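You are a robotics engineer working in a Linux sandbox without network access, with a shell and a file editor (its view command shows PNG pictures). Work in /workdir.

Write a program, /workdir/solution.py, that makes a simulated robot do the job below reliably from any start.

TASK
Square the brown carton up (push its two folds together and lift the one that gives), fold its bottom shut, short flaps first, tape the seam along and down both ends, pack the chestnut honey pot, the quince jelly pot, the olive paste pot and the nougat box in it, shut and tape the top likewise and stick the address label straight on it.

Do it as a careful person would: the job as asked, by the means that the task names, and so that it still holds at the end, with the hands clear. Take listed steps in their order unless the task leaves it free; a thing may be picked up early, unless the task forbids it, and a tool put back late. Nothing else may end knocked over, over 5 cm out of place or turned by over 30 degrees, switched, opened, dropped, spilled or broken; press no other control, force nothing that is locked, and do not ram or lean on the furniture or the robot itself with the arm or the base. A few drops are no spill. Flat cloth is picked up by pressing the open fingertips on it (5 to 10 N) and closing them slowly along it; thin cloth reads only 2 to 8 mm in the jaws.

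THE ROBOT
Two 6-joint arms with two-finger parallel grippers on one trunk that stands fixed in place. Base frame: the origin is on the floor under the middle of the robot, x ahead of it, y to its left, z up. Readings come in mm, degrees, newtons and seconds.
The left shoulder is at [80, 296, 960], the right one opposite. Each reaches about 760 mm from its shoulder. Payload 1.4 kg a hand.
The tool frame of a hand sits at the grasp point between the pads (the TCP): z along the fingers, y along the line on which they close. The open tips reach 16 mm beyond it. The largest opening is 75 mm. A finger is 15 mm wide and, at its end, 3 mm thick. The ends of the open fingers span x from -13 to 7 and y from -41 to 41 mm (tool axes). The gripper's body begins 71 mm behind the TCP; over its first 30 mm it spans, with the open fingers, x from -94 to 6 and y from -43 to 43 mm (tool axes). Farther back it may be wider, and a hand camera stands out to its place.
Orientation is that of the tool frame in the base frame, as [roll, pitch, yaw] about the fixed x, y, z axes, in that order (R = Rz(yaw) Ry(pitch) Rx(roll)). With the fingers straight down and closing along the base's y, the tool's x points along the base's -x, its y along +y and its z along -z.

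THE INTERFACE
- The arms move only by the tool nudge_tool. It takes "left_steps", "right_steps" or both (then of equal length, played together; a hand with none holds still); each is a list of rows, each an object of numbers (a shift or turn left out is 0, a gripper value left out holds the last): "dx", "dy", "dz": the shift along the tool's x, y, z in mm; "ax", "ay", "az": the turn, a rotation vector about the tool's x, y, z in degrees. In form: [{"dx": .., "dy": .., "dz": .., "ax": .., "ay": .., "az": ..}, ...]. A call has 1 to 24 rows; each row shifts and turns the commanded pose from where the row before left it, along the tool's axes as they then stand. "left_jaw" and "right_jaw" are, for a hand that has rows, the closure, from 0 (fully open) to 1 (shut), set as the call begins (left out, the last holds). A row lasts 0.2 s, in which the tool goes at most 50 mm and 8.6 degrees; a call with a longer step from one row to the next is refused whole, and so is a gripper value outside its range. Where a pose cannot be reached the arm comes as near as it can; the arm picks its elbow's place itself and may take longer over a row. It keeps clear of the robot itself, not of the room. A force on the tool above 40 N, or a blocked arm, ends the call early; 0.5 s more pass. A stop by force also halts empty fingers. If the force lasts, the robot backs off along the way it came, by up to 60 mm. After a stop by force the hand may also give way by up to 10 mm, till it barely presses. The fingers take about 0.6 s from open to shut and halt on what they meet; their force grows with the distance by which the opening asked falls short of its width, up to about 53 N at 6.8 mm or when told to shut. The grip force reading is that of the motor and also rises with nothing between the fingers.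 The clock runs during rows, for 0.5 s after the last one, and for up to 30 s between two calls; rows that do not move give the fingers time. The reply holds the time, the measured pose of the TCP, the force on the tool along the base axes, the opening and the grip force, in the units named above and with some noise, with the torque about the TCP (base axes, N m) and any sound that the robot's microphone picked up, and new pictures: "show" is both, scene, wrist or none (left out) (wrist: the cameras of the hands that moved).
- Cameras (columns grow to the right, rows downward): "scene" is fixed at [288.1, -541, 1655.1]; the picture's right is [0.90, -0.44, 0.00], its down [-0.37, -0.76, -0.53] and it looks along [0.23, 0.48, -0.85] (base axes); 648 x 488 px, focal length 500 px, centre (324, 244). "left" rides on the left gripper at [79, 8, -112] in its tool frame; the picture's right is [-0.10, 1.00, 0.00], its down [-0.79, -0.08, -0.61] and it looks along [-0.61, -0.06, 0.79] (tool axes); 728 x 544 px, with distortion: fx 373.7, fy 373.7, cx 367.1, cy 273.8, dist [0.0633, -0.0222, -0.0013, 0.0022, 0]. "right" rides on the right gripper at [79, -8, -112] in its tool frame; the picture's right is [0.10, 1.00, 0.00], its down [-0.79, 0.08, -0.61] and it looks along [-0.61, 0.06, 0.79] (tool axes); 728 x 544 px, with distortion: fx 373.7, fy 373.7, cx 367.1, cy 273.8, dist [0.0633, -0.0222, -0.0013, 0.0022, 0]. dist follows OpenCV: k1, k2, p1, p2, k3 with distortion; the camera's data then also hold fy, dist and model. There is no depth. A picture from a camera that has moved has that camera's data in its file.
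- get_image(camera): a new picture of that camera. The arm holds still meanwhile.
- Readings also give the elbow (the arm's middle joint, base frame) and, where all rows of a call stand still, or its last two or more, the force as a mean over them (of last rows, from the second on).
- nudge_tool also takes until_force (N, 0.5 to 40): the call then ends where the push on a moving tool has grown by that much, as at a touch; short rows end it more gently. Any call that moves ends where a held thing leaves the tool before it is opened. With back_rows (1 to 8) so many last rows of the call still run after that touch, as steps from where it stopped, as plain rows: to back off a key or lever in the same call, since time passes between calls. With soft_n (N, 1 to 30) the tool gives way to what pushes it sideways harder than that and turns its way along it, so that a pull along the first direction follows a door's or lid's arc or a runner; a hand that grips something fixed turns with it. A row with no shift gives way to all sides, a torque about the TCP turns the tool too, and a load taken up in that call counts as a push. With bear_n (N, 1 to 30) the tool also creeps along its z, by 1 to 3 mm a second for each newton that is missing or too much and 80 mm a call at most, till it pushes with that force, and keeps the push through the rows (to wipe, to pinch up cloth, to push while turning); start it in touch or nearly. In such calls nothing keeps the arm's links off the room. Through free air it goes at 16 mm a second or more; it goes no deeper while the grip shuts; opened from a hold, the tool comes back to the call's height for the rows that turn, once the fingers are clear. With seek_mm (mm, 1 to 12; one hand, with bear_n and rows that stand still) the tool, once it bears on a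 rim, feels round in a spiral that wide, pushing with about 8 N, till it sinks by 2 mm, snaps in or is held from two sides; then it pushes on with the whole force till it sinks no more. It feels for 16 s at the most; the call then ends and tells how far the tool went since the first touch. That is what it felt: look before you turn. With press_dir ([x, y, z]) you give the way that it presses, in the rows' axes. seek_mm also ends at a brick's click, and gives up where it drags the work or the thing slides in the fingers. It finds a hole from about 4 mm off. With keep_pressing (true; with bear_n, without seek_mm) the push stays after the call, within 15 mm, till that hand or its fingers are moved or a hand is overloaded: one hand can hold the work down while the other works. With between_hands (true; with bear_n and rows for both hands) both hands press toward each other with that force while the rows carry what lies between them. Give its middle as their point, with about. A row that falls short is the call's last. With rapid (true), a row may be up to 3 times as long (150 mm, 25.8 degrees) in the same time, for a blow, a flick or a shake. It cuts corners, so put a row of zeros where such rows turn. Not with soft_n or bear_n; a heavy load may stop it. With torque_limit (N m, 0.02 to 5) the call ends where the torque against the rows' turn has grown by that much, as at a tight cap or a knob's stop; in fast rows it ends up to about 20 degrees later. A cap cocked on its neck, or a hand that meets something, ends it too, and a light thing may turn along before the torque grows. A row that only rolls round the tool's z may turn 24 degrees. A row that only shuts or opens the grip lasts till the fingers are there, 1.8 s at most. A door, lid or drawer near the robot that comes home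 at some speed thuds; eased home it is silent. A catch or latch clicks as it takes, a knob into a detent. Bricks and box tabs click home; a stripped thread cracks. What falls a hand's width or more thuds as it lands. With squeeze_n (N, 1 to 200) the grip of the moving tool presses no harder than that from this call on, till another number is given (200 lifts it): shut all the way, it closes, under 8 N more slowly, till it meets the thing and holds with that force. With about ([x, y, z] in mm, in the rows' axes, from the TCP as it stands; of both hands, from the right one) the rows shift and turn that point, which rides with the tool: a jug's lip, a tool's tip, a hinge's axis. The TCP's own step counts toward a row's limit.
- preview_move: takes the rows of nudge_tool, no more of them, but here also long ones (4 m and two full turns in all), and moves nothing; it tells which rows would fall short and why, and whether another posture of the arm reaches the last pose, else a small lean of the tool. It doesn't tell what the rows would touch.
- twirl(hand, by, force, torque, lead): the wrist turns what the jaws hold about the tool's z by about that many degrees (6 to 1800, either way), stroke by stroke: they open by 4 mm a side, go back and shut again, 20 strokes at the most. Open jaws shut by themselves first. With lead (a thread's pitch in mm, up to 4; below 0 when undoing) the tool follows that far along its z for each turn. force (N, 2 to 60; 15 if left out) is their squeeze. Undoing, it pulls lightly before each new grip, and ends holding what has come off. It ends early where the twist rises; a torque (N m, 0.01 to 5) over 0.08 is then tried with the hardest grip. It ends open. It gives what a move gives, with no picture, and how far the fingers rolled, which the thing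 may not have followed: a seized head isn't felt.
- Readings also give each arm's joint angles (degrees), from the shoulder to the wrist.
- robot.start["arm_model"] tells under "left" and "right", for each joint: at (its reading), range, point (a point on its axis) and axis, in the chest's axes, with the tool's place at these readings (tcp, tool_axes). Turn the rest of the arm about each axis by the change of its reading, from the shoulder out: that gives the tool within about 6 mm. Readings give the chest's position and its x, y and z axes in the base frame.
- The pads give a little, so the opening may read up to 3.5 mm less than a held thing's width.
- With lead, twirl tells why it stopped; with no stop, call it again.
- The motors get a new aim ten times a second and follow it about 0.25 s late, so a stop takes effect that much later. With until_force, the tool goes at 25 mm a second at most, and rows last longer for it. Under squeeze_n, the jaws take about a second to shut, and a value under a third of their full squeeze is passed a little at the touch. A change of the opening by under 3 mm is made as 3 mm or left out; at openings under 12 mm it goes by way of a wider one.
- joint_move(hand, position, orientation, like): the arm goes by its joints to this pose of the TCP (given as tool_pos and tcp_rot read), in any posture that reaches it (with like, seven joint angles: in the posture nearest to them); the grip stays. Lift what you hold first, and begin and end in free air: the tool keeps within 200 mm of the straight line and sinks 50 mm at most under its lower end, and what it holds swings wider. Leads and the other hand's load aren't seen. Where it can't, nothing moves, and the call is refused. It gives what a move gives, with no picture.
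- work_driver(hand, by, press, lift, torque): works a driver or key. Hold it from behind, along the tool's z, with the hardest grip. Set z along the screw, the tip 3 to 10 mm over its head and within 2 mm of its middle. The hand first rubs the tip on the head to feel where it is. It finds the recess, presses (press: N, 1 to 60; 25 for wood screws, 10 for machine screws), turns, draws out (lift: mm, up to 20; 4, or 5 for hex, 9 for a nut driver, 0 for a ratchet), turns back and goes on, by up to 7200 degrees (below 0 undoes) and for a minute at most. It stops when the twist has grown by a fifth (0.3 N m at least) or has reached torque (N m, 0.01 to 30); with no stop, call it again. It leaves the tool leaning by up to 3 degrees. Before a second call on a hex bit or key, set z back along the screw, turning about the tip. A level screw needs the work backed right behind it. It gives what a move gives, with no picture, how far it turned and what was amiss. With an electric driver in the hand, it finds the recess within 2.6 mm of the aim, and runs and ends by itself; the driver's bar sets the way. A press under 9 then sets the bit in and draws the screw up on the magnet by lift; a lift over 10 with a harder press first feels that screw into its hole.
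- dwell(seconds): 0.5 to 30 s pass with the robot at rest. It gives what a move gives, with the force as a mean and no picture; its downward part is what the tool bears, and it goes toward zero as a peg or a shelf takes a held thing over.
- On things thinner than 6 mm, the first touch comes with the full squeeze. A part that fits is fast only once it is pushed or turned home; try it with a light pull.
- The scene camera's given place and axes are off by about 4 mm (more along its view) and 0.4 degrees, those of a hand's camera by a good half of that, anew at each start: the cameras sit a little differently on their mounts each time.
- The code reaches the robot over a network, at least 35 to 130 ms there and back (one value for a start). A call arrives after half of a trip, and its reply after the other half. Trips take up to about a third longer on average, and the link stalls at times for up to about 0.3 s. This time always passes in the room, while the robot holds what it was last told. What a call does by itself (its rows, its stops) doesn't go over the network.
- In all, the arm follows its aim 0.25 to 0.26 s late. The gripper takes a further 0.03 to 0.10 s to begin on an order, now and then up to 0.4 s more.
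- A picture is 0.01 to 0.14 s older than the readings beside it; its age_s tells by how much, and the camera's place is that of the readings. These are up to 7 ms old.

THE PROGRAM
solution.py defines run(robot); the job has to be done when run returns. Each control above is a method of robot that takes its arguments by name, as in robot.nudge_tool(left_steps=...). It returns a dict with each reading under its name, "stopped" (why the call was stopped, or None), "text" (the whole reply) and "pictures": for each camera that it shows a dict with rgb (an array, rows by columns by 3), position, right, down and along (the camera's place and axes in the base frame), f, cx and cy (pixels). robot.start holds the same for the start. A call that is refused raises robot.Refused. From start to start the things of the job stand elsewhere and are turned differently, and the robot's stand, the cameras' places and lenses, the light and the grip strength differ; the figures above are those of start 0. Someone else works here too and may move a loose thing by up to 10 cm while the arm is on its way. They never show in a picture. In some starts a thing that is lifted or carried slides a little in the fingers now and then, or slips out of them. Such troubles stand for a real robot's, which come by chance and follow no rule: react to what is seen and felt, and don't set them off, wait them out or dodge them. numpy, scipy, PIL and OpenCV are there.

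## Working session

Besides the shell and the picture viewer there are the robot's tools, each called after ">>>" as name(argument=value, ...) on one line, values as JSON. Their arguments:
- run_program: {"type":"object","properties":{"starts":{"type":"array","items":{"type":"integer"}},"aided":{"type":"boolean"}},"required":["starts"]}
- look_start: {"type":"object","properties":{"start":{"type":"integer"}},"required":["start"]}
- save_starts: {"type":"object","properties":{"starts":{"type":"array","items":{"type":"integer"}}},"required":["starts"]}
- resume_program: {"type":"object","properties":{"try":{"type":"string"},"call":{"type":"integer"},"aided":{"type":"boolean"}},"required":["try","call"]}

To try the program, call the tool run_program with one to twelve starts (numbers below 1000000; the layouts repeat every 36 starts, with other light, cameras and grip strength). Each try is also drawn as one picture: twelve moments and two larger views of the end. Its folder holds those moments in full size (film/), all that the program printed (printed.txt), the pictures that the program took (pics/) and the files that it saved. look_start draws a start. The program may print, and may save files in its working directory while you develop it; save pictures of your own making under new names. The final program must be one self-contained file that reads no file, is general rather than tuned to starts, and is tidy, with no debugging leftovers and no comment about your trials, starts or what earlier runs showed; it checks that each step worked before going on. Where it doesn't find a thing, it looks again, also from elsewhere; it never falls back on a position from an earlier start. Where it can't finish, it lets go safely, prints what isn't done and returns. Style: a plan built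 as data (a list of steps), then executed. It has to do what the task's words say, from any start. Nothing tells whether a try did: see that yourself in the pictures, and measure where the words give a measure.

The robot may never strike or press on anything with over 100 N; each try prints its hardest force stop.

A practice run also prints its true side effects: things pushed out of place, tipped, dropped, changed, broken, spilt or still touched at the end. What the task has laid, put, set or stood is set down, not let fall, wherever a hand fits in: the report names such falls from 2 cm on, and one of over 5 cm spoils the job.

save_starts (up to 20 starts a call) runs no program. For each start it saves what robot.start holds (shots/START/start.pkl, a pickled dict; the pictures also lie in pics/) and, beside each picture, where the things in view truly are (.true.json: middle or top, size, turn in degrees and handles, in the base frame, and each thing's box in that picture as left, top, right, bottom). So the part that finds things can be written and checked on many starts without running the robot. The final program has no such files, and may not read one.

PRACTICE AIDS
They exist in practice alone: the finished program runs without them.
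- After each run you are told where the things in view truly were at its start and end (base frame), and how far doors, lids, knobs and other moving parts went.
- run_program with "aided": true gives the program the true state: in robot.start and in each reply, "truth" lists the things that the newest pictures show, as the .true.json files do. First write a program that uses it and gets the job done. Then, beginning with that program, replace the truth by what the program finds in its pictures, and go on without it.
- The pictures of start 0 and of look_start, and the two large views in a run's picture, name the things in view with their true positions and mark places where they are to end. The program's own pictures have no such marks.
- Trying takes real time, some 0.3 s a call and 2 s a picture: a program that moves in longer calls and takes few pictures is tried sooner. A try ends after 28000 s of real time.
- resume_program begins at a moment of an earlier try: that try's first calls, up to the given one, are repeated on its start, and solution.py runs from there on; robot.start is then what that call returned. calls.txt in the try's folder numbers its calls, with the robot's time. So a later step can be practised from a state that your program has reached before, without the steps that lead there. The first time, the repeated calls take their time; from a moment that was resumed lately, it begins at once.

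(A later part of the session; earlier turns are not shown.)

```bash
cd /workdir; cat src/f_square.py; cat src/d_carton.py
```

```text
    # ---- squaring up

    def low_ways(self, carton, heading, tilts, swings, points, width, count=2500):
        """Ways for the rear finger's end through points in the flat carton's axes; and their cost.

        The hand points down and along a heading. High above the table it may come to point a little otherwise.
        """
        random, points = self.rig.random, np.array(points, float)
        share = np.maximum(points[:, 2] - 65, 0) / 85
        tilt = random.uniform(*tilts[::2], (count, 1)) + share * random.uniform(0, 30, (count, 1))
        swing = random.uniform(*swings, (count, 1)) + share * random.uniform(-25, 25, (count, 1))
        flip = random.choice([-1, 1], (count, 1, 1))
        rotation = axes(spin(2, swing) @ heading * sin(tilt)[..., None] - cos(tilt)[..., None] * Z, y=flip * heading)
        ways = by_tip(place(flat_pose(*carton.spot), points), rotation, vec(-1, 0, 15) - (3 + width / 2) * flip * Y)
        return ways, np.abs(tilt[:, 0] - tilts[1]) + 20 * np.abs(swing).max(1) / np.abs(swings).max()

    def hook_way(self, carton, skip=()):
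        """How one left finger gets under the edge of the upper layer's long flap and bends it up."""
        bending = [(-48.5 - FLAP * cos(angle), 2 + FLAP * sin(angle)) for angle in (0, 8, 20, 34, 49)]
        points = [(x, -122, z) for x, z in [(-160, 40), (-141, 8), (-136, 0), *bending, (-145, 48)]]
        ways, cost = self.low_ways(carton, carton.ahead, (25, 38, 45), (-20, 20), points, HOOKING)
        return ways[self.rig.choose(LEFT, ways[:, [0, 1, -2]], cost, ['carton', 'other', *skip], HOOKING, [])]

    def pin_way(self, carton, skip=()):
        """How the left fingertips get under that flap onto the lower layer."""
        points = [(x, -80, z) for x, z in [(-152, 35), (-142, 12), (-114, 10), (-113, 1)]]
        ways, cost = self.low_ways(carton, carton.ahead, (25, 35, 42), (-25, 25), points, 0)
        sweep = block((-108, 130), (-270, 180), (75, 190), flat_pose(*carton.spot))
        return ways[self.rig.choose(LEFT, ways[:, :-1], cost, ['carton', 'other', *skip], 0, [sweep])]

    def push_way(self, carton, pin, skip=()):
        """How one right finger gets under the right fold, takes it up and over, and lets it come back."""
        def arc(angle, off=0):
            radius = WIDTH - min(angle, 90) / 12
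            return -LENGTH / 2 - 1 - radius * cos(angle) - 5 * sin(angle) - off, radius * sin(angle)
        there = [(-295, 40), (-281, 8), (-275, 0), *map(arc, (0, 6, 16, 30, 45, 60, 75, 90, 108))]
        points = [(-92, y, z) for y, z in there + [arc(85), arc(65, 15), arc(60, 60)]]
        ways, cost = self.low_ways(carton, carton.left, (25, 45, 55), (-50, 35), points, HOOKING)
        return ways[self.rig.choose(RIGHT, ways[:, [0, 1, 7, 11, -1]], cost, ['carton', *skip], HOOKING, [],
                                    other=self.rig[LEFT].reach(pin[-1])[0], apart=18)]

    def lead_finger(self, hand, way, pushes):
        """Leads the tip of the lower finger along a way, with a push at each frame but the first. Tells what it missed."""
        rig, missed = self.rig, []
        rig.travel(hand, way[0], jaws={hand: HOOKING}, margin=15)
        rig.guide(hand, TIP - np.sign(way[0, 2, 1]) * (HOOKING / 2 + TIP_HALF[1]) * Y)
        for share in (0.2, 0.6):
            rig.glide({hand: partway(*way[:2], share)})
        for target, push in zip(way[1:], pushes):
            missed.append(rig.glide({hand: target}, {hand: push})[hand][:3])
            HOOK(self, 'finger', hand, missed[-1])
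        return np.array(missed)

    def slides(self):
        """The flat carton at moments on ways to where it has room to be squared up, the best way first."""
        carton, random, count = self.carton, self.rig.random, 3000
        middle, frame = carton.frame[:3, 3] * (1, 1, 0), flat_pose(*carton.spot)
        wish = vec(max(460, self.front + 135), -140, 0)
        shifts = wish - middle + random.normal(0, (25, 55, 0), (count, 3))
        turns = wrap(random.normal(-15, 9, count) - carton.spot[2])
        shifts[0], turns[0] = 0, 0
        shares, lead = np.linspace(0, 1, 7), random.choice([0.3, 1, 3], (count, 1))
        moves = pose(middle + shifts[:, None] * np.minimum(shares * np.maximum(lead, 1), 1)[..., None],
                     spin(2, turns[:, None] * np.minimum(shares / np.minimum(lead, 1), 1))) @ pose(-middle)

        def corners(x, y, some):
            return block(x, y, (0, 0), frame).corners()[::2] @ np.swapaxes(some[..., :3, :3], -1, -2) + some[..., None, :3, 3]
        tight = self.room_around(corners((-131, 131), (-274, 114), moves), (12, 0, 12, 12))
        ends = corners((-131, 131), (-300, 150), moves[:, -1])
        pin, push, wrist = (moves[:, -1] @ frame @ (x, y, 0, 1) for x, y in ((-135, -80), (-92, -285), (-220, -122)))
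        cost = (0.15 * norm(middle + shifts - wish) + 25 * (turns != 0)
                + 10 * (tight - tight[:, :1]).max(1) + self.room_around(ends, (0, 0, 15, 15))
                + 2 * np.maximum([self.front - pin[:, 0], 265 - push[:, 0], 215 - wrist[:, 0],
                                  norm(wrist[:, :2] - shoulder_axis(LEFT)[:2]) - 535], 0).sum(0))
        self.cost = np.sort(cost)[0]
        return [[carton.moved(move) for move in moves[k]] for k in np.argsort(cost)[np.arange(15) ** 2]]

    def plan_squaring(self):
        def tried(path):
            self.hook_way(path[-1], GOODS)
            self.push_way(path[-1], self.pin_way(path[-1], GOODS), GOODS)
            self.upending(squared(path[-1]), ['other', *GOODS])
            self.passing = []
            return path
        return first_possible(tried, self.slides())

    def slide(self, path):
        """Both hands' fingertips draw the flat carton over the table."""
        rig, ways, other, count = self.rig, {}, None, 2000
        for hand, span in ((LEFT, (-45, 90)), (RIGHT, (-255, -160))):
            rotation, lean = self.leaning(count)
            spots = rig.random.uniform((-40, span[0], 11), (40, span[1], 11), (count, 3))
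            way = np.stack([touching(place(flat_pose(*state.spot), spots), Z, rotation) for state in path[:1] + path], 1)
            way[:, 0] = shifted(way[:, 0], 45 * Z)
            ways[hand] = self.pick(hand, path[:1] + path, (way, lean), 0, ['other'] * (other is None), other)
            other = rig[hand].reach(ways[hand])[0]
        for hand, way in ways.items():
            rig.travel(hand, way[0], jaws={hand: 0}, margin=15)
            rig.guide(hand, TIP)
        for k, force in [(1, 0), *((k, 7) for k in range(1, len(path) + 1)), (-1, 0)]:
            rig.glide({hand: way[k] for hand, way in ways.items()}, dict.fromkeys(HANDS, -force * Z), step=8)
        rig.glide({hand: shifted(way[-1], 50 * Z) for hand, way in ways.items()}, step=12)
        self.keep(path[-1])

    def find_flat_carton(self, hand):
        """Looks at the flat carton anew. Tells how far it lay from where it was thought to be."""
        rig, was = self.rig, self.carton
        views = [rig.picture('scene')]
        for sight in (-Z, vec(.5, 0, -1), vec(0, .5 * SIDE[hand], -1)):
            views += filter(None, [rig.look(hand, place(was.frame, (-60 * SIDE[hand], 0, -40)), sight, 320)])
            for guess in (was.spot, spot_flat_carton(views)):
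                if guess is not None:
                    if cos(guess[2] - was.spot[2]) < 0:
                        guess = half_turned(guess)
                    self.fit = Fit(flat_shape, guess, (15, 15, 5), views, 24, {'card': self.screens('carton', 'leaflet')})
                    if self.fit.quality > 0.6 and self.fit.matched > 40:
                        self.keep(was.changed(spot=self.fit.values, opened=FLAT))
                        return norm(self.carton.rim() - was.rim()).max()
        raise Trouble('the flat carton is not to be seen')

    def lay_out(self):
        """Takes the goods out of the way and draws the flat carton to where both hands can work on it."""
        for _ in range(4):
            path = self.plan_squaring()
            stays = norm(path[-1].spot - path[0].spot) < 1
            print('slide', path[0].spot, path[-1].spot, round(self.cost))
            self.make_room([state.rim() for state in path]
                           + [block((-200, 131), (-300, 140), (0, 0), flat_pose(*path[-1].spot)).corners()])
            if self.find_flat_carton(LEFT) < 15:
                if stays:
                    return
                error = flat_pose(*self.carton.spot) @ inverse(flat_pose(*path[0].spot))
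                self.rig.park(RIGHT)
                self.slide([state.moved(error) for state in path])
                if self.find_flat_carton(LEFT) < 20:
                    return

    def bare_lower_layer(self):
        """The left hand bends a flap of the upper layer up, while the right one keeps the carton from sliding."""
        rig, carton, count = self.rig, self.carton, 2000
        rig.park(RIGHT)
        way = self.hook_way(carton)
        rotation, lean = self.leaning(count)
        spots = place(flat_pose(*carton.spot), rig.random.uniform((0, -170, 11), (80, -90, 11), (count, 3)))
        holds = np.stack([touching(spots + height * Z, Z, rotation) for height in (45, 0, 0, 0)], 1)
        hooking = rig.joints(LEFT, way[[0, 0, 2, -2]])
        hold = holds[rig.choose(RIGHT, holds, lean, ['carton'], 0, [], other=hooking, apart=14)][:2]
        rig.travel(LEFT, way[0], jaws={LEFT: HOOKING}, margin=15)
        rig.travel(RIGHT, hold[0], jaws={RIGHT: 0}, margin=15)
        self.press(RIGHT, hold, 10)
        pushes = [ahead * carton.ahead + up * Z for ahead, up in ((0, 0), (0, -1), (4, 0), (5, 5), (5, 5), (5, 4), (6, 3), (0, 0))]
        for _ in range(2):
            if (self.lead_finger(LEFT, way, pushes)[3:5] @ carton.ahead).mean() > -11:
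                break
        self.keep(carton.folded(BOTTOM, {BACK: RAISED}))
        self.lift_off(RIGHT)
        rig.back_off(LEFT, 30)
        self.find_flat_carton(RIGHT)

    def square_up(self):
        """The left hand holds the lower layer fast while the right one pushes the folds together and lifts its own."""
        rig = self.rig
        if self.carton.opened > 35:
            return
        if self.find_flat_carton(LEFT) > 15 or self.troubled:
            self.lay_out()
        if self.carton.flaps[BOTTOM, BACK] > RAISED / 2:
            self.bare_lower_layer()
        rig.park(RIGHT)
        pin, way = first_possible(lambda _: (pin := self.pin_way(self.carton), self.push_way(self.carton, pin)), range(4))
        rig.travel(LEFT, pin[0], jaws={LEFT: 0}, margin=10, hold=3)
        self.press(LEFT, pin[1:], 12)
        HOOK(self, 'pinned')
        left, self.passing = self.carton.left, [self.carton.changed(opened=angle) for angle in range(10, 70, 7)]
        self.lead_finger(RIGHT, way, [ahead * left + up * Z for ahead, up in (
            (0, 0), (0, -1), (6, 0), (8, 3), (8, 2), (8, 2), (8, 1), (6, 0), (4, 0), (4, 0), (4, 0))])
        HOOK(self, 'raised')
        self.keep(squared(self.carton))
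        rig.robot.dwell(seconds=4)
        rig.glide({RIGHT: way[-3:]}, step=10)
        for target in pin[::-1]:
            rig.glide({LEFT: target})
        rig.park(LEFT)
        self.find_carton([RIGHT], 14, (3, 3, 8, 3), others=self.passing[:4:3])
        if self.carton.opened < 35:
            self.keep(self.carton.folded(BOTTOM, {BACK: RAISED * (self.carton.opened > 8)}))
            raise Trouble('the carton has stayed flat')

    def upending(self, carton, skip=()):
        """How the right hand stands the tube on its top flaps by the raised flap, and bends that straight again.

        Also tells how the tube then stands.
        """
        def tried(angle):
            goal = Carton((0, 0, yaw_of(-FAR) + angle), carton.opened + 14, 90, carton.flaps)
            goal = goal.moved(pose(np.r_[self.bench - goal.frame[:2, 3], 0]))
            states = [carton, carton, carton.changed(lift=60), goal.changed(lift=40),
                      *self.folding(BOTTOM, {BACK: 0}, {BACK: -8}, start=goal)[1:]]
            return self.pick(RIGHT, states, self.pinches(states, BOTTOM, BACK), 16, skip), states[-1]
        return first_possible(tried, (6, 15, -5))

    def stand_on_head(self):
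        rig, carton = self.rig, self.carton
        if carton.tipped:
            return
        way, standing = self.upending(carton)
        self.pinch(RIGHT, way)
        rig.move({RIGHT: way[2]}, step=10)
        rig[RIGHT].carry('carton', carton.balls(way[1]))
        rig.travel(RIGHT, way[3], step=22, twist=6, margin=15)
        rig.move({RIGHT: way[4]}, step=6)
        rig[RIGHT].carry()
        self.keep(standing)
        rig.move({RIGHT: way[5:]}, step=7, twist=3.5)
        self.let_go(RIGHT, 30)
        self.find_carton([RIGHT], shear=8, flaps=(3, 3, 8, 3))

    def push_past_square(self, angle, share):
        """The right hand holds its end of the standing tube; the left one pushes the opposite fold on toward it.

        The end walls turn by a share of the angle's change, the long walls by the rest.
        """
        rig, carton, (left, right, _, near) = self.rig, self.carton, self.sides()

        def at(opened, middle):
            sheared = carton.changed(opened=opened).folded(BOTTOM, {right: 0})
            return sheared.placed(middle, left, spin(2, share * (opened - 90)) @ SEAM)
        moves, far = table_moves(np.r_[self.bench, 0], 110, 10)
        tight = self.room_around(at(angle, self.bench).rim() + moves[:, None, :3, 3], (25, 25, 30, 25))
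        middle = self.bench + moves[np.argmin(far + 5 * tight), :2, 3]
        stages = np.linspace(np.r_[carton.opened, carton.frame[:2, 3]], np.r_[angle, middle], 6)[1:]
        states = [carton] * 2 + [at(stage[0], stage[1:]) for stage in stages] + [at(88, self.bench)]
        holding = self.pick(RIGHT, states, self.pinches(states, BOTTOM, right), 16, ['other'])
        pushing = self.pick(LEFT, states, self.clasps(states, near, (-85, 0, 25)), other=rig.joints(RIGHT, holding))
        self.pinch(RIGHT, holding)
        rig.travel(LEFT, pushing[0], jaws={LEFT: 0}, margin=15)
        rig.move({LEFT: pushing[1:-1], RIGHT: holding[1:-1]}, step=7, twist=3.5, hold=20)
        HOOK(self, 'past')
        rig.move({LEFT: pushing[-1], RIGHT: holding[-1]}, step=7, twist=3.5)
        self.keep(states[-1])
        self.let_go(RIGHT, 30)
        rig.park(LEFT)
        self.find_carton([RIGHT], shear=8, flaps=4)

    def set_square(self):
        for angle in (138, 150, 155):
            if self.carton.opened < 78:
                first_possible(lambda how: self.push_past_square(*how),
                               [(angle - less, share) for less in (0, 15) for share in (0.4, 0.6, 0.2)])
        if abs(self.carton.opened - 90) > 16:
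            raise Trouble('the tube does not stay square')


# ---------------------------------------------------------------- the carton

LENGTH, WIDTH, CARD, FLAP = 220.0, 160.0, 3.5, 81.0
HINGE = (50.5, 47.0, 50.5, 47.0)
FRONT, LEFT_END, BACK, RIGHT_END = range(4)
BOTTOM, TOP = 0, 1
FLAT, KEPT = 2.0, 0.55


class Carton:
    """Own axes: x to its left end, y from front wall to back wall, z to its top, from the tube's middle.

    spot: x, y and yaw on the table. Lying on its front wall, its top points the way of the yaw, and from
    there it is tipped about its long axis: by 90 it stands on its head, by -90 upright. opened is the
    angle between front wall and left end. flaps[BOTTOM or TOP][wall] is 90 when shut.
    """

    def __init__(self, spot, opened=FLAT, tipped=0.0, flaps=np.zeros((2, 4)), lift=0.0):
        self.spot, self.opened, self.tipped, self.lift = np.array(spot, float), opened, tipped, lift
        self.flaps = np.array(flaps, float)
        end = HINGE[FRONT] + (FLAP if sin(tipped) > 0 else CARD / 2)
        height = abs(cos(tipped)) * (CARD + sin(opened) * WIDTH / 2) + abs(sin(tipped)) * end
        self.frame = (flat_pose(*spot, TABLE + height + lift) @ pose(rotation=spin(1, tipped) @ axes(X, Y))
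                      @ pose(-cos(opened) * WIDTH / 2 * X))
        self.ahead, self.left = spin(2, spot[2]).T[:2]
        self.upper_end = TOP if tipped < 0 else BOTTOM

    def changed(self, **changes):
        return Carton(**{key: getattr(self, key) for key in ('spot', 'opened', 'tipped', 'flaps', 'lift')} | changes)

    def moved(self, move):
        return self.changed(spot=np.r_[place(move, np.r_[self.spot[:2], 0])[:2], self.spot[2] + yaw_of(move[:3, 0])])

    def placed(self, middle, wall, direction):
        """The carton with its middle at a place, and a wall facing a direction."""
        here = self.frame[:3, 3] * (1, 1, 0)
        return self.moved(flat_pose(*middle, yaw_of(direction) - yaw_of(self.outward(wall)), 0) @ pose(-here))

    def opened_to(self, angle, keep):
        """The carton at another angle, with one wall left where it is."""
        was, spot = self.boxes()[keep].frame, self.spot.copy()
        spot[2] += wrap(yaw_of(was[:3, 0]) - yaw_of(self.changed(opened=angle).boxes()[keep].frame[:3, 0]))
        spot[:2] += (was - self.changed(opened=angle, spot=spot).boxes()[keep].frame)[:2, 3]
        return self.changed(opened=angle, spot=spot)

    def folded(self, end, angles):
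        """The carton with the flaps of some walls at other angles."""
        flaps = self.flaps.copy()
        flaps[end, list(angles)] = list(angles.values())
        return self.changed(flaps=flaps)

    def let_go_at(self, state):
        """How the carton comes to rest if it is taken to a state and let go there."""
        return state.changed(flaps=self.flaps + KEPT * (state.flaps - self.flaps), lift=0, tipped=90 * round(state.tipped / 90))

    def on_flap(self, end, wall, out, along=0.0):
        """A point on a flap's outer face, so far out from its hinge and along it from the middle; and the normal."""
        frame, outer = self.flap(end, wall).frame, -1 if end == TOP else 1
        return place(frame, [along, outer * CARD / 2, out - FLAP / 2]), outer * frame[:3, 1]

    def outward(self, wall):
        folds = self.folds()
        return self.frame[:3, :3] @ unit(np.cross(folds[(wall + 1) % 4] - folds[wall], Z))

    def wall_toward(self, direction):
        return max(range(4), key=lambda wall: self.outward(wall) @ direction)

    def folds(self):
        side = vec(-cos(self.opened), sin(self.opened), 0) * WIDTH
        front = np.array([-X, X]) * LENGTH / 2
        return np.vstack([front, front[::-1] + side]) - side / 2

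    def boxes(self):
        """Four walls, four bottom flaps, four top flaps."""
        folds, walls, flaps = self.folds(), [], ([], [])
        for k in range(4):
            a, b = folds[k], folds[(k + 1) % 4]
            along = unit(b - a)
            out = np.cross(along, Z)
            middle = (a + b) / 2 + out * CARD / 2
            walls.append(Box(self.frame @ pose(middle, axes(Z, along)), (norm(b - a), CARD, 2 * HINGE[k])))
            for end, up in ((BOTTOM, -Z), (TOP, Z)):
                reach = up * cos(self.flaps[end, k]) - out * sin(self.flaps[end, k])
                frame = pose(middle + up * HINGE[k] + reach * FLAP / 2, axes(reach, along))
                flaps[end].append(Box(self.frame @ frame, (norm(b - a) - 6, CARD, FLAP)))
        return walls + flaps[BOTTOM] + flaps[TOP]

    def balls(self, frame):
        """Balls along the tube's edges and across its walls, in the axes of a frame."""
        folds = self.folds()
        ring = np.vstack([np.linspace(a, b, 4, endpoint=False) for a, b in zip(folds, np.roll(folds, -1, 0))])
        ends = HINGE[FRONT] - 6 + FLAP * cos(self.flaps.min(1))
        middles = np.vstack([ring + z * Z for z in np.linspace(-ends[BOTTOM], ends[TOP], 5)])
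        return np.c_[place(inverse(frame) @ self.frame, middles), np.full(len(middles), 14)]

    def rim(self):
        """Points a little inside the edges of walls and flaps."""
        return np.vstack([place(box.frame, [(x, 0, z) for x in (-1, 0, 1) for z in (-1, 1)] * (box.half - 4))
                          for box in self.boxes()])

    def flap(self, end, wall):
        return self.boxes()[4 + 4 * end + wall]

    def parts(self):
        return [box.corners() for box in self.boxes()]


def swing_flaps(carton, end, walls, fit):
    """The carton with these flaps swung to where it covers the most card and the least else in a fit's pictures."""
    gains = [(view.like('taped card') - view.like('table') - view.like('white')) * (hidden['taped card'] == 0)
             * (norm(view.frame[:3, 3] - carton.frame[:3, 3]) / view.focal[0]) ** 2 for view, hidden in zip(fit.views, fit.hidden)]
    frames = [fit.frame(index) for index in range(len(gains))]
    for wall in walls:
        index, was = 4 + 4 * end + wall, carton.flaps[end, wall]
        angles = np.r_[was, np.arange(-42, 90, 6)]
        score, parts = -25 * np.abs(angles - was), carton.parts()
        flaps = [carton.folded(end, {wall: angle}).parts()[index] for angle in angles]
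        for view, frame, gain in zip(fit.views, frames, gains):
            open_gain = gain * (view.outline(parts[:index] + parts[index + 1:], frame) == 0)
            score += [open_gain[view.outline([flap], frame) > 0].sum() for flap in flaps]
        carton = carton.folded(end, {wall: angles[score.argmax()]})
    return carton


def table_map(views, colour, z, cell=6.0):
    """A plan of the table: above 0 where the colour shows at height z, below 0 where bare table does."""
    xs, ys = np.arange(100, 900, cell), np.arange(-800, 550, cell)
    grid = np.stack([*np.meshgrid(xs, ys, indexing='ij'), np.full((len(xs), len(ys)), z)], -1)
    score = sum(view.sample(colour, grid) - view.sample('table', grid) for view in views)
    return grid, (score / np.maximum(sum(view.sees(grid).astype(int) for view in views), 1)).astype(np.float32)


def best_rectangle(grid, score, size, rim, yaws):
    """x, y, yaw and score of the rectangle that is fullest inside and emptiest around."""
    cell = grid[1, 0, 0] - grid[0, 0, 0]
    steps = np.arange(-(count := int((norm(size) / 2 + rim) / cell) + 1), count + 1) * cell
    offsets, best = np.stack(np.meshgrid(steps, steps, indexing='ij'), -1), (0, 0, 0, -np.inf)
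    for yaw in yaws:
        out = (np.abs(offsets @ spin(2, yaw)[:2, :2]) - np.asarray(size) / 2).max(-1)
        inside, around = out < 0, (out > 0) & (out < rim)
        fits = cv2.filter2D(score, -1, (inside / inside.sum() - 0.6 * around / around.sum()).astype(np.float32),
                            borderType=cv2.BORDER_CONSTANT)
        where = np.unravel_index(fits.argmax(), fits.shape)
        if fits[where] > best[3]:
            best = (*grid[where][:2], yaw, fits[where])
    return best


def flat_shape(values):
    return {'card': Carton(values).parts()}


def spot_flat_carton(views):
    """A first guess at where the flat carton lies; None if it does not show."""
    x, y, yaw, score = best_rectangle(*table_map(views, 'card', TABLE + 9), (262, 380), 30, range(-90, 90, 3))
    return vec(x - 80 * sin(yaw), y + 80 * cos(yaw), yaw) if score > 0.5 else None


def half_turned(spot):
    return np.r_[place(flat_pose(*spot), [0, -WIDTH, 0])[:2], wrap(spot[2] + 180)]


def right_way_round(spot, views):
    """The flat carton's outline is the same both ways round; the slots between its flaps are not."""
    frame, darkness = flat_pose(*spot, TABLE + 11), []
    for slot in (-50, -110):
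        points = place(frame, [[[s * x, slot + y, 0] for s in (-1, 1) for x in range(62, 124, 6)]
                               for y in range(-16, 17, 2)])
        depth = 0.0
        for view in views:
            seen = view.sees(points).all(0)
            if seen.sum() > 3:
                level = view.at(view.colours[..., 2], view.project(points))[:, seen].mean(1)
                depth += (np.median(level) - level.min()) * seen.sum()
        darkness.append(depth)
    return spot if darkness[0] >= darkness[1] else half_turned(spot)
```

```bash
cd /workdir; cat /tmp/m.py; ls runs/090_start96 | head -80 | tr '\n' ' '; ls runs/090_start96/pics | grep png | sed -n '1,400p' | tr '\n' ' ' | cut -c1-2500; grep -n "#6[0-4][0-9]\|#5[89][0-9]" runs/090_start96/log.txt | cut -c1-170
```

```text
import sys,cv2,numpy as np,glob
# m.py out run:pic[:x0,y0,x1,y1] ...
ims=[]
for a in sys.argv[1:]:
    r,p,*c=a.split(':'); im=cv2.imread(glob.glob(f'/workdir/runs/{r}/pics/{p}*.png')[0] if '/' not in p else f'/workdir/runs/{r}/{p}')
    if c: x0,y0,x1,y1=map(int,c[0].split(',')); im=im[y0:y1,x0:x1]
    ims.append(cv2.resize(im,(560,420),interpolation=cv2.INTER_CUBIC))
n=2 if len(ims) in(2,4) else min(3,len(ims)); ims+=[ims[0]*0]*(-len(ims)%n)
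cv2.imwrite('/workdir/v/m.png',np.vstack([np.hstack(ims[i:i+n]) for i in range(0,len(ims),n)]))
calls.txt ck_0.pkl ck_1.pkl ck_10.pkl ck_2.pkl ck_3.pkl ck_4.pkl ck_5.pkl ck_6.pkl ck_7.pkl ck_8.pkl ck_9.pkl fc_266.pkl fc_283.pkl fc_302.pkl fc_318.pkl fc_333.pkl fc_350.pkl fc_366.pkl fc_384.pkl fc_401.pkl fc_419.pkl fc_507.pkl fc_515.pkl fc_606.pkl fc_636.pkl fc_649.pkl fc_667.pkl fc_685.pkl film.png log.txt printed.txt solution.py taped_608.pkl taped_611.pkl 266:  #588 heard: snap
271:   #606 v3 fit [ 390.7 -173.4 -147.2] o90 B[90 90 90 90] T[ 2 -2  1  1] q0.77/139
274:   [end] #613 bB90 fB90 lB90 rB90 C[463,-125,851] y123 t90 lw90 bT1 lT-1
279:   #636 v4 fit [ 353.  -187.4 -148.3] o90 B[90 90 90 90] T[ 0 -1 -1  2] q0.80/174
280:   [end] #637 bB90 fB90 lB90 rB90 C[396,-158,722] y122 t0 lw90 bT1 fT1 rT1
287:   #649 v5 fit [ 357.3 -185.7 -147.9] o90 B[90 90 90 90] T[-2 10 -1  4] q0.76/254ls: cannot access 'runs/090_start96/pics': No such file or directory
```

```bash
cd /workdir; cat dev/dv.py
```

```text
"""development harness: checkpoints, logging"""
import sys, pickle, os, time, traceback, gzip
sys.path.insert(0,'/workdir/dev')
from main import *
import main
np.set_printoptions(precision=1,suppress=True,linewidth=220)
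class Proxy:
    def __init__(s,r,n=0): s._r=r; s.n=n; s.start=r.start; s.Refused=r.Refused; s.truth={}; s.t=0; s.fresh={}
    def __getattr__(s,k):
        f=getattr(s._r,k)
        def g(**kw):
            r=f(**kw); s.n+=1; s.t=r.get('t',s.t)
            if r.get('truth'): s.fresh={t['name']:t for t in r['truth']}; s.truth.update(s.fresh)
            if r.get('stopped'): print(f'  STOP#{s.n}',r['stopped'][:110])
            for l in r.get('text','').split('\n'):
                if not l.startswith(('heard: rip','left_','right_','t:','chest','left joints','right joints','stopped','taken','force stops','stops so')) and l.strip() and 'stops so far' not in l: print(f'  #{s.n}',l[:150])
            return r
        return g
def state(job,tag='',cams=('scene',),gun=False,names=()):
    rb=job.rig.robot; T={}; vs=[]
    for c in cams: vs.append(job.rig.picture(c)); T.update(rb.fresh)
    o=f'{tag} #{rb.n} |'
    for n,t in sorted(T.items(),key=lambda k:(k[0].split()[-2:],k[0])):
        if n=='brown carton': o+=f" C{[int(v) for v in t['centre']]} y{t['yaw']:.0f} t{t['tilt']}"
        elif 'flap' in n or 'wall' in n:
            if n.endswith(('right wall','back wall')) and 'brown carton left wall' in T: continue
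            o+=' '+''.join(w[0] for w in n.split()[2:]).replace('bf','B').replace('tf','T')+f"{t['now']:.0f}"
        elif ('gun' in n and gun) or ('tape' in n and 'gun' not in n) or any(k in n for k in names): o+=f" {n[:10]}{t.get('centre')} y{t.get('yaw')} t{t.get('tilt')}"
    print(o); return vs
def rep(job,h,tag=''):
    a=job.rig[h]; e=change_between(a.tool,a.goal)
    print(f'{tag} {h[0]} p{a.tool[:3,3]} lag{e[:3]} {e[3:]} F{a.force} w{a.width} q{a.q.round().astype(int)}')
def save(job,name):
    rb=job.rig.robot; job.rig.robot=None; keep={k:job.__dict__.pop(k) for k in ('views','fit') if k in job.__dict__}
    pickle.dump((job,rb.n,rb.truth),open(f'ck_{name}.pkl','wb')); job.rig.robot=rb; job.__dict__.update(keep); print(f'== {name} call {rb.n} t{rb.t}')
def restore(robot,run,name):
    job,n,truth=pickle.load(open(f'/workdir/runs/{run}/ck_{name}.pkl','rb')); job.rig.robot=Proxy(robot,n); job.rig.robot.truth=truth
    for k,v in Job.__new__(Job).__dict__.items(): pass
    job.__dict__.setdefault('gun',None); job.rig.__dict__.setdefault('heard',[]); c=job.carton
    if c is not None and 'tipped' not in c.__dict__: job.keep(Carton(np.r_[place(c.frame,c.folds()[:2].mean(0))[:2],yaw_of(c.frame[:3,2])],c.opened))
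    return job
def begin(robot):
    rb=Proxy(robot); rb.truth={t['name']:t for t in robot.start.get('truth',[])}; return Job(rb)
def dump(obj,name):
    for v in obj.get('views',[]): v.likeness={}; v.colours=v.colours.astype(np.float16)
    pickle.dump(obj,open(name,'wb'))
    for v in obj.get('views',[]): v.colours=v.colours.astype(np.float32)
def undump(name):
    obj=pickle.load(open(name,'rb'))
    for v in obj.get('views',[]): v.colours=v.colours.astype(np.float32)
    return obj
def draw(view,parts=(),frame=None,col=(255,0,255),im=None,wire=False):
    if im is None:
        im=view.rgb[:,:,::-1].copy(); cv2.drawContours(im,cv2.findContours(view.hidden,1,1)[0],-1,(255,255,0),1)
    if wire:
        for p in parts: cv2.polylines(im,[cv2.convexHull(np.clip(view.project(p,frame)*8,-2e5,2e5).astype(np.int32))],True,col,1,shift=3)
    elif len(parts): cv2.drawContours(im,cv2.findContours(view.outline(parts,frame),1,1)[0],-1,col,1)
    return im
def truth_things(job):
    T=job.rig.robot.truth; job.rig.things.pop('unknown',None)
    for n,t in T.items():
        if 'centre' in t and 'size' in t and 'carton' not in n and 'label' not in n.replace('label feeder','') and 'gun' not in n:
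            job.rig.things[n]=[Box(flat_pose(*t['centre'][:2],t['yaw'],t['centre'][2]),t['size'])]
    print(list(job.rig.things))
def tip_pose(point,rotation): return pose(point-rotation@TIP,rotation)
def pad_pose(point,rotation,width,side): return pose(point-rotation@vec(-1,side*width/2,15),rotation)
def check(job,h,T,skip=('table','carton','other'),w=None):
    q,room=job.rig[h].reach(T); c=job.rig.clearance(h,q,skip=skip,width=w); print(h,q.round(),round(float(room)),round(float(c))); return room>0 and c>-3
def tilts(rig,n,z,spread,x=None):
    zz=unit(unit(z)+rig.random.normal(0,1,(n,3))*rig.random.uniform(0,spread,(n,1)))
    R=axes(zz,rig.random.normal(0,1,(n,3)) if x is None else np.broadcast_to(x,(n,3))+rig.random.normal(0,spread,(n,3)))
    return R,np.degrees(np.arccos(np.clip(zz@unit(z),-1,1)))
def spot_of(job):
    x,y,yaw=job.carton.spot; F=flat_pose(x,y,yaw,0)
    return (lambda s,u,z: place(F,[u,110-s,z])),F[:3,0],F[:3,1]
def now(job,*names):
    T=job.rig.robot.truth; return [T.get('brown carton '+n,{}).get('now') for n in names]
def cs(job,tag=''):
    c=job.carton; print(f'{tag} fit {c.spot} o{c.opened:.0f} B{c.flaps[0].round().astype(int)} T{c.flaps[1].round().astype(int)} q{job.fit.quality:.2f}/{job.fit.matched}')
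def sheet(job,views,name,parts=None,scale=.6,cols=3):
    ims=[cv2.resize(draw(v,job.carton.parts() if parts is None else parts,wire=True),(int(728*scale),int(544*scale)),interpolation=cv2.INTER_AREA) for v in views]
    ims+=[ims[0]*0]*(-len(ims)%min(cols,len(ims))); cv2.imwrite(name,np.vstack([np.hstack(ims[i:i+cols]) for i in range(0,len(ims),cols)]))
def why(rig,hand,ways,cost=0,skip=(),width=None,work=None,margin=0,need=0,other=None,apart=0):
    q,room=rig[hand].reach(ways); ok=np.where(room.min(1)>3)[0]; print(' WHY',hand,'reach',len(ok),'of',len(q),'per pt',(room>3).sum(0))
    if not len(ok): k=room.min(1).argmax(); print('  best room',room[k],q[k,room[k].argmin()]); return
    ok=ok[:1200]; g=np.concatenate([rig.clearance(hand,q[p],skip,width,work,other) for p in np.array_split(ok,len(ok)//40+1)]); print('  clear per pt',(g>0).sum(0))
    k=ok[g.min(1).argmax()]; m,r=rig[hand].balls(q[k],width); out=[]
    for n,bs in [('trunk',TRUNK),*rig.things.items(),('work',work or [])]:
        if n in skip: continue
        for i,b in enumerate(bs):
            d=b.distance(m)-r
            if n=='work': d[...,-20:]+=MAY_TOUCH
            j=np.unravel_index(d.argmin(),d.shape); out.append((round(float(d.min())),n,i,'pt',int(j[0]),'ball',int(j[1])))
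    o=rig[LEFT if hand==RIGHT else RIGHT].balls(other); d=(norm(m[...,:,None,:]-o[0][...,None,:,:])-o[1]-r[:,None]-8); j=np.unravel_index(d.argmin(),d.shape); out.append((round(float(d.min())),'other',[int(v) for v in j]))
    print('  gaps',g[g.min(1).argmax()],'z',ways[k,0,:3,2]*100,ways[k,-1,:3,2]*100,sorted(out,key=lambda v:v[0])[:3])
_choose=Rig.choose
def _c(s,*a,**k):
    try: return _choose(s,*a,**k)
    except Trouble:
        if VERBOSE[0]: why(s,*a,**k)
        raise
Rig.choose=_c; VERBOSE=[True]
def gun_truth(job):
    t=[t for n,t in job.rig.robot.truth.items() if 'gun' in n][0]; return flat_pose(*t['centre'][:2],t['yaw'],749)@pose((141,-50.5,0))
def tq(job,h): return np.array(job.rig.reply.get(h+'_ft_torque',[0,0,0]))*10
def others(job,skip=('carton','pot','nougat','feeder','leaflet')):
    for n,t in job.rig.robot.fresh.items():
        if not any(k in n for k in skip): print('   ',{k:v for k,v in t.items() if k not in('box',)})
def snap(job,name,target,direction,dist=260,hand=LEFT,**k):
    v=job.rig.look(hand,target,direction,dist,**k)
    if v is not None: cv2.imwrite(name,v.rgb[:,:,::-1])
    else: print('no view',name)
    return v
LOG=[]
_play=Rig.play
def _p(s,rows,*a,**k):
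    r=_play(s,rows,*a,**k)
    if 0: LOG.append(dict(hand=h,aim=s[h].aim,read=s[h].read,force=s[h].force,torque=np.array(s.reply.get(h+'_ft_torque',[0,0,0])),tag=TAG[0]))
    return r
Rig.play=_p; TAG=['']
def tube(job,tag=''):
    rb=job.rig.robot; job.rig.picture('scene'); T=rb.fresh
    ax=[t['axis'] for n,t in T.items() if n.endswith('wall')]
    print(tag,f'#{rb.n}','axis',ax[:1],{n.split()[2][0]:[int(v) for v in t['centre']] for n,t in T.items() if n.endswith('wall')},[int(v) for v in T.get('brown carton',{}).get('centre',[])])
def truth_goods(job):
    for n in GOODS:
        t=job.rig.robot.truth[n]; job.rig.things[n]=[good_at(n,t['centre'][0]-4,t['centre'][1]-2,t['yaw'])]
def goods(job,tag='',cams=('scene',)):
    T={}
    for c in cams: job.rig.picture(c); T.update(job.rig.robot.fresh)
    print(tag,*[f"{n[:3]}{[int(v) for v in t['centre']]} t{t['tilt']}" for n,t in T.items() if n in GOODS or n=='brown carton'])
def pack_views(job,views,name,**more):
    out=[dict(camera=v.camera,frame=v.frame,focal=v.focal,centre=v.centre,q=v.q,read=v.read,cast=job.rig.casts[v.camera],rgb=cv2.imencode('.jpg',v.rgb[:,:,::-1],[cv2.IMWRITE_JPEG_QUALITY,97,cv2.IMWRITE_JPEG_SAMPLING_FACTOR,cv2.IMWRITE_JPEG_SAMPLING_FACTOR_444])[1],hidden=cv2.imencode('.png',v.hidden)[1]) for v in views if v is not None]
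    pickle.dump(dict(views=out,truth=job.rig.robot.truth,**more),open(name,'wb'))
def load_views(name):
    o=pickle.load(open(name,'rb')); vs=[]
    for d in o['views']:
        F=d['frame']; v=View(d['camera'],dict(rgb=cv2.imdecode(d['rgb'],1)[:,:,::-1],f=d['focal'][0],fy=d['focal'][1],cx=d['centre'][0],cy=d['centre'][1],position=F[:3,3],right=F[:3,0],down=F[:3,1],along=F[:3,2]),d['cast'])
        v.hidden=cv2.imdecode(d['hidden'],0); v.q=d['q']; v.read=d['read']; vs.append(v)
    o['views']=vs; return o
```

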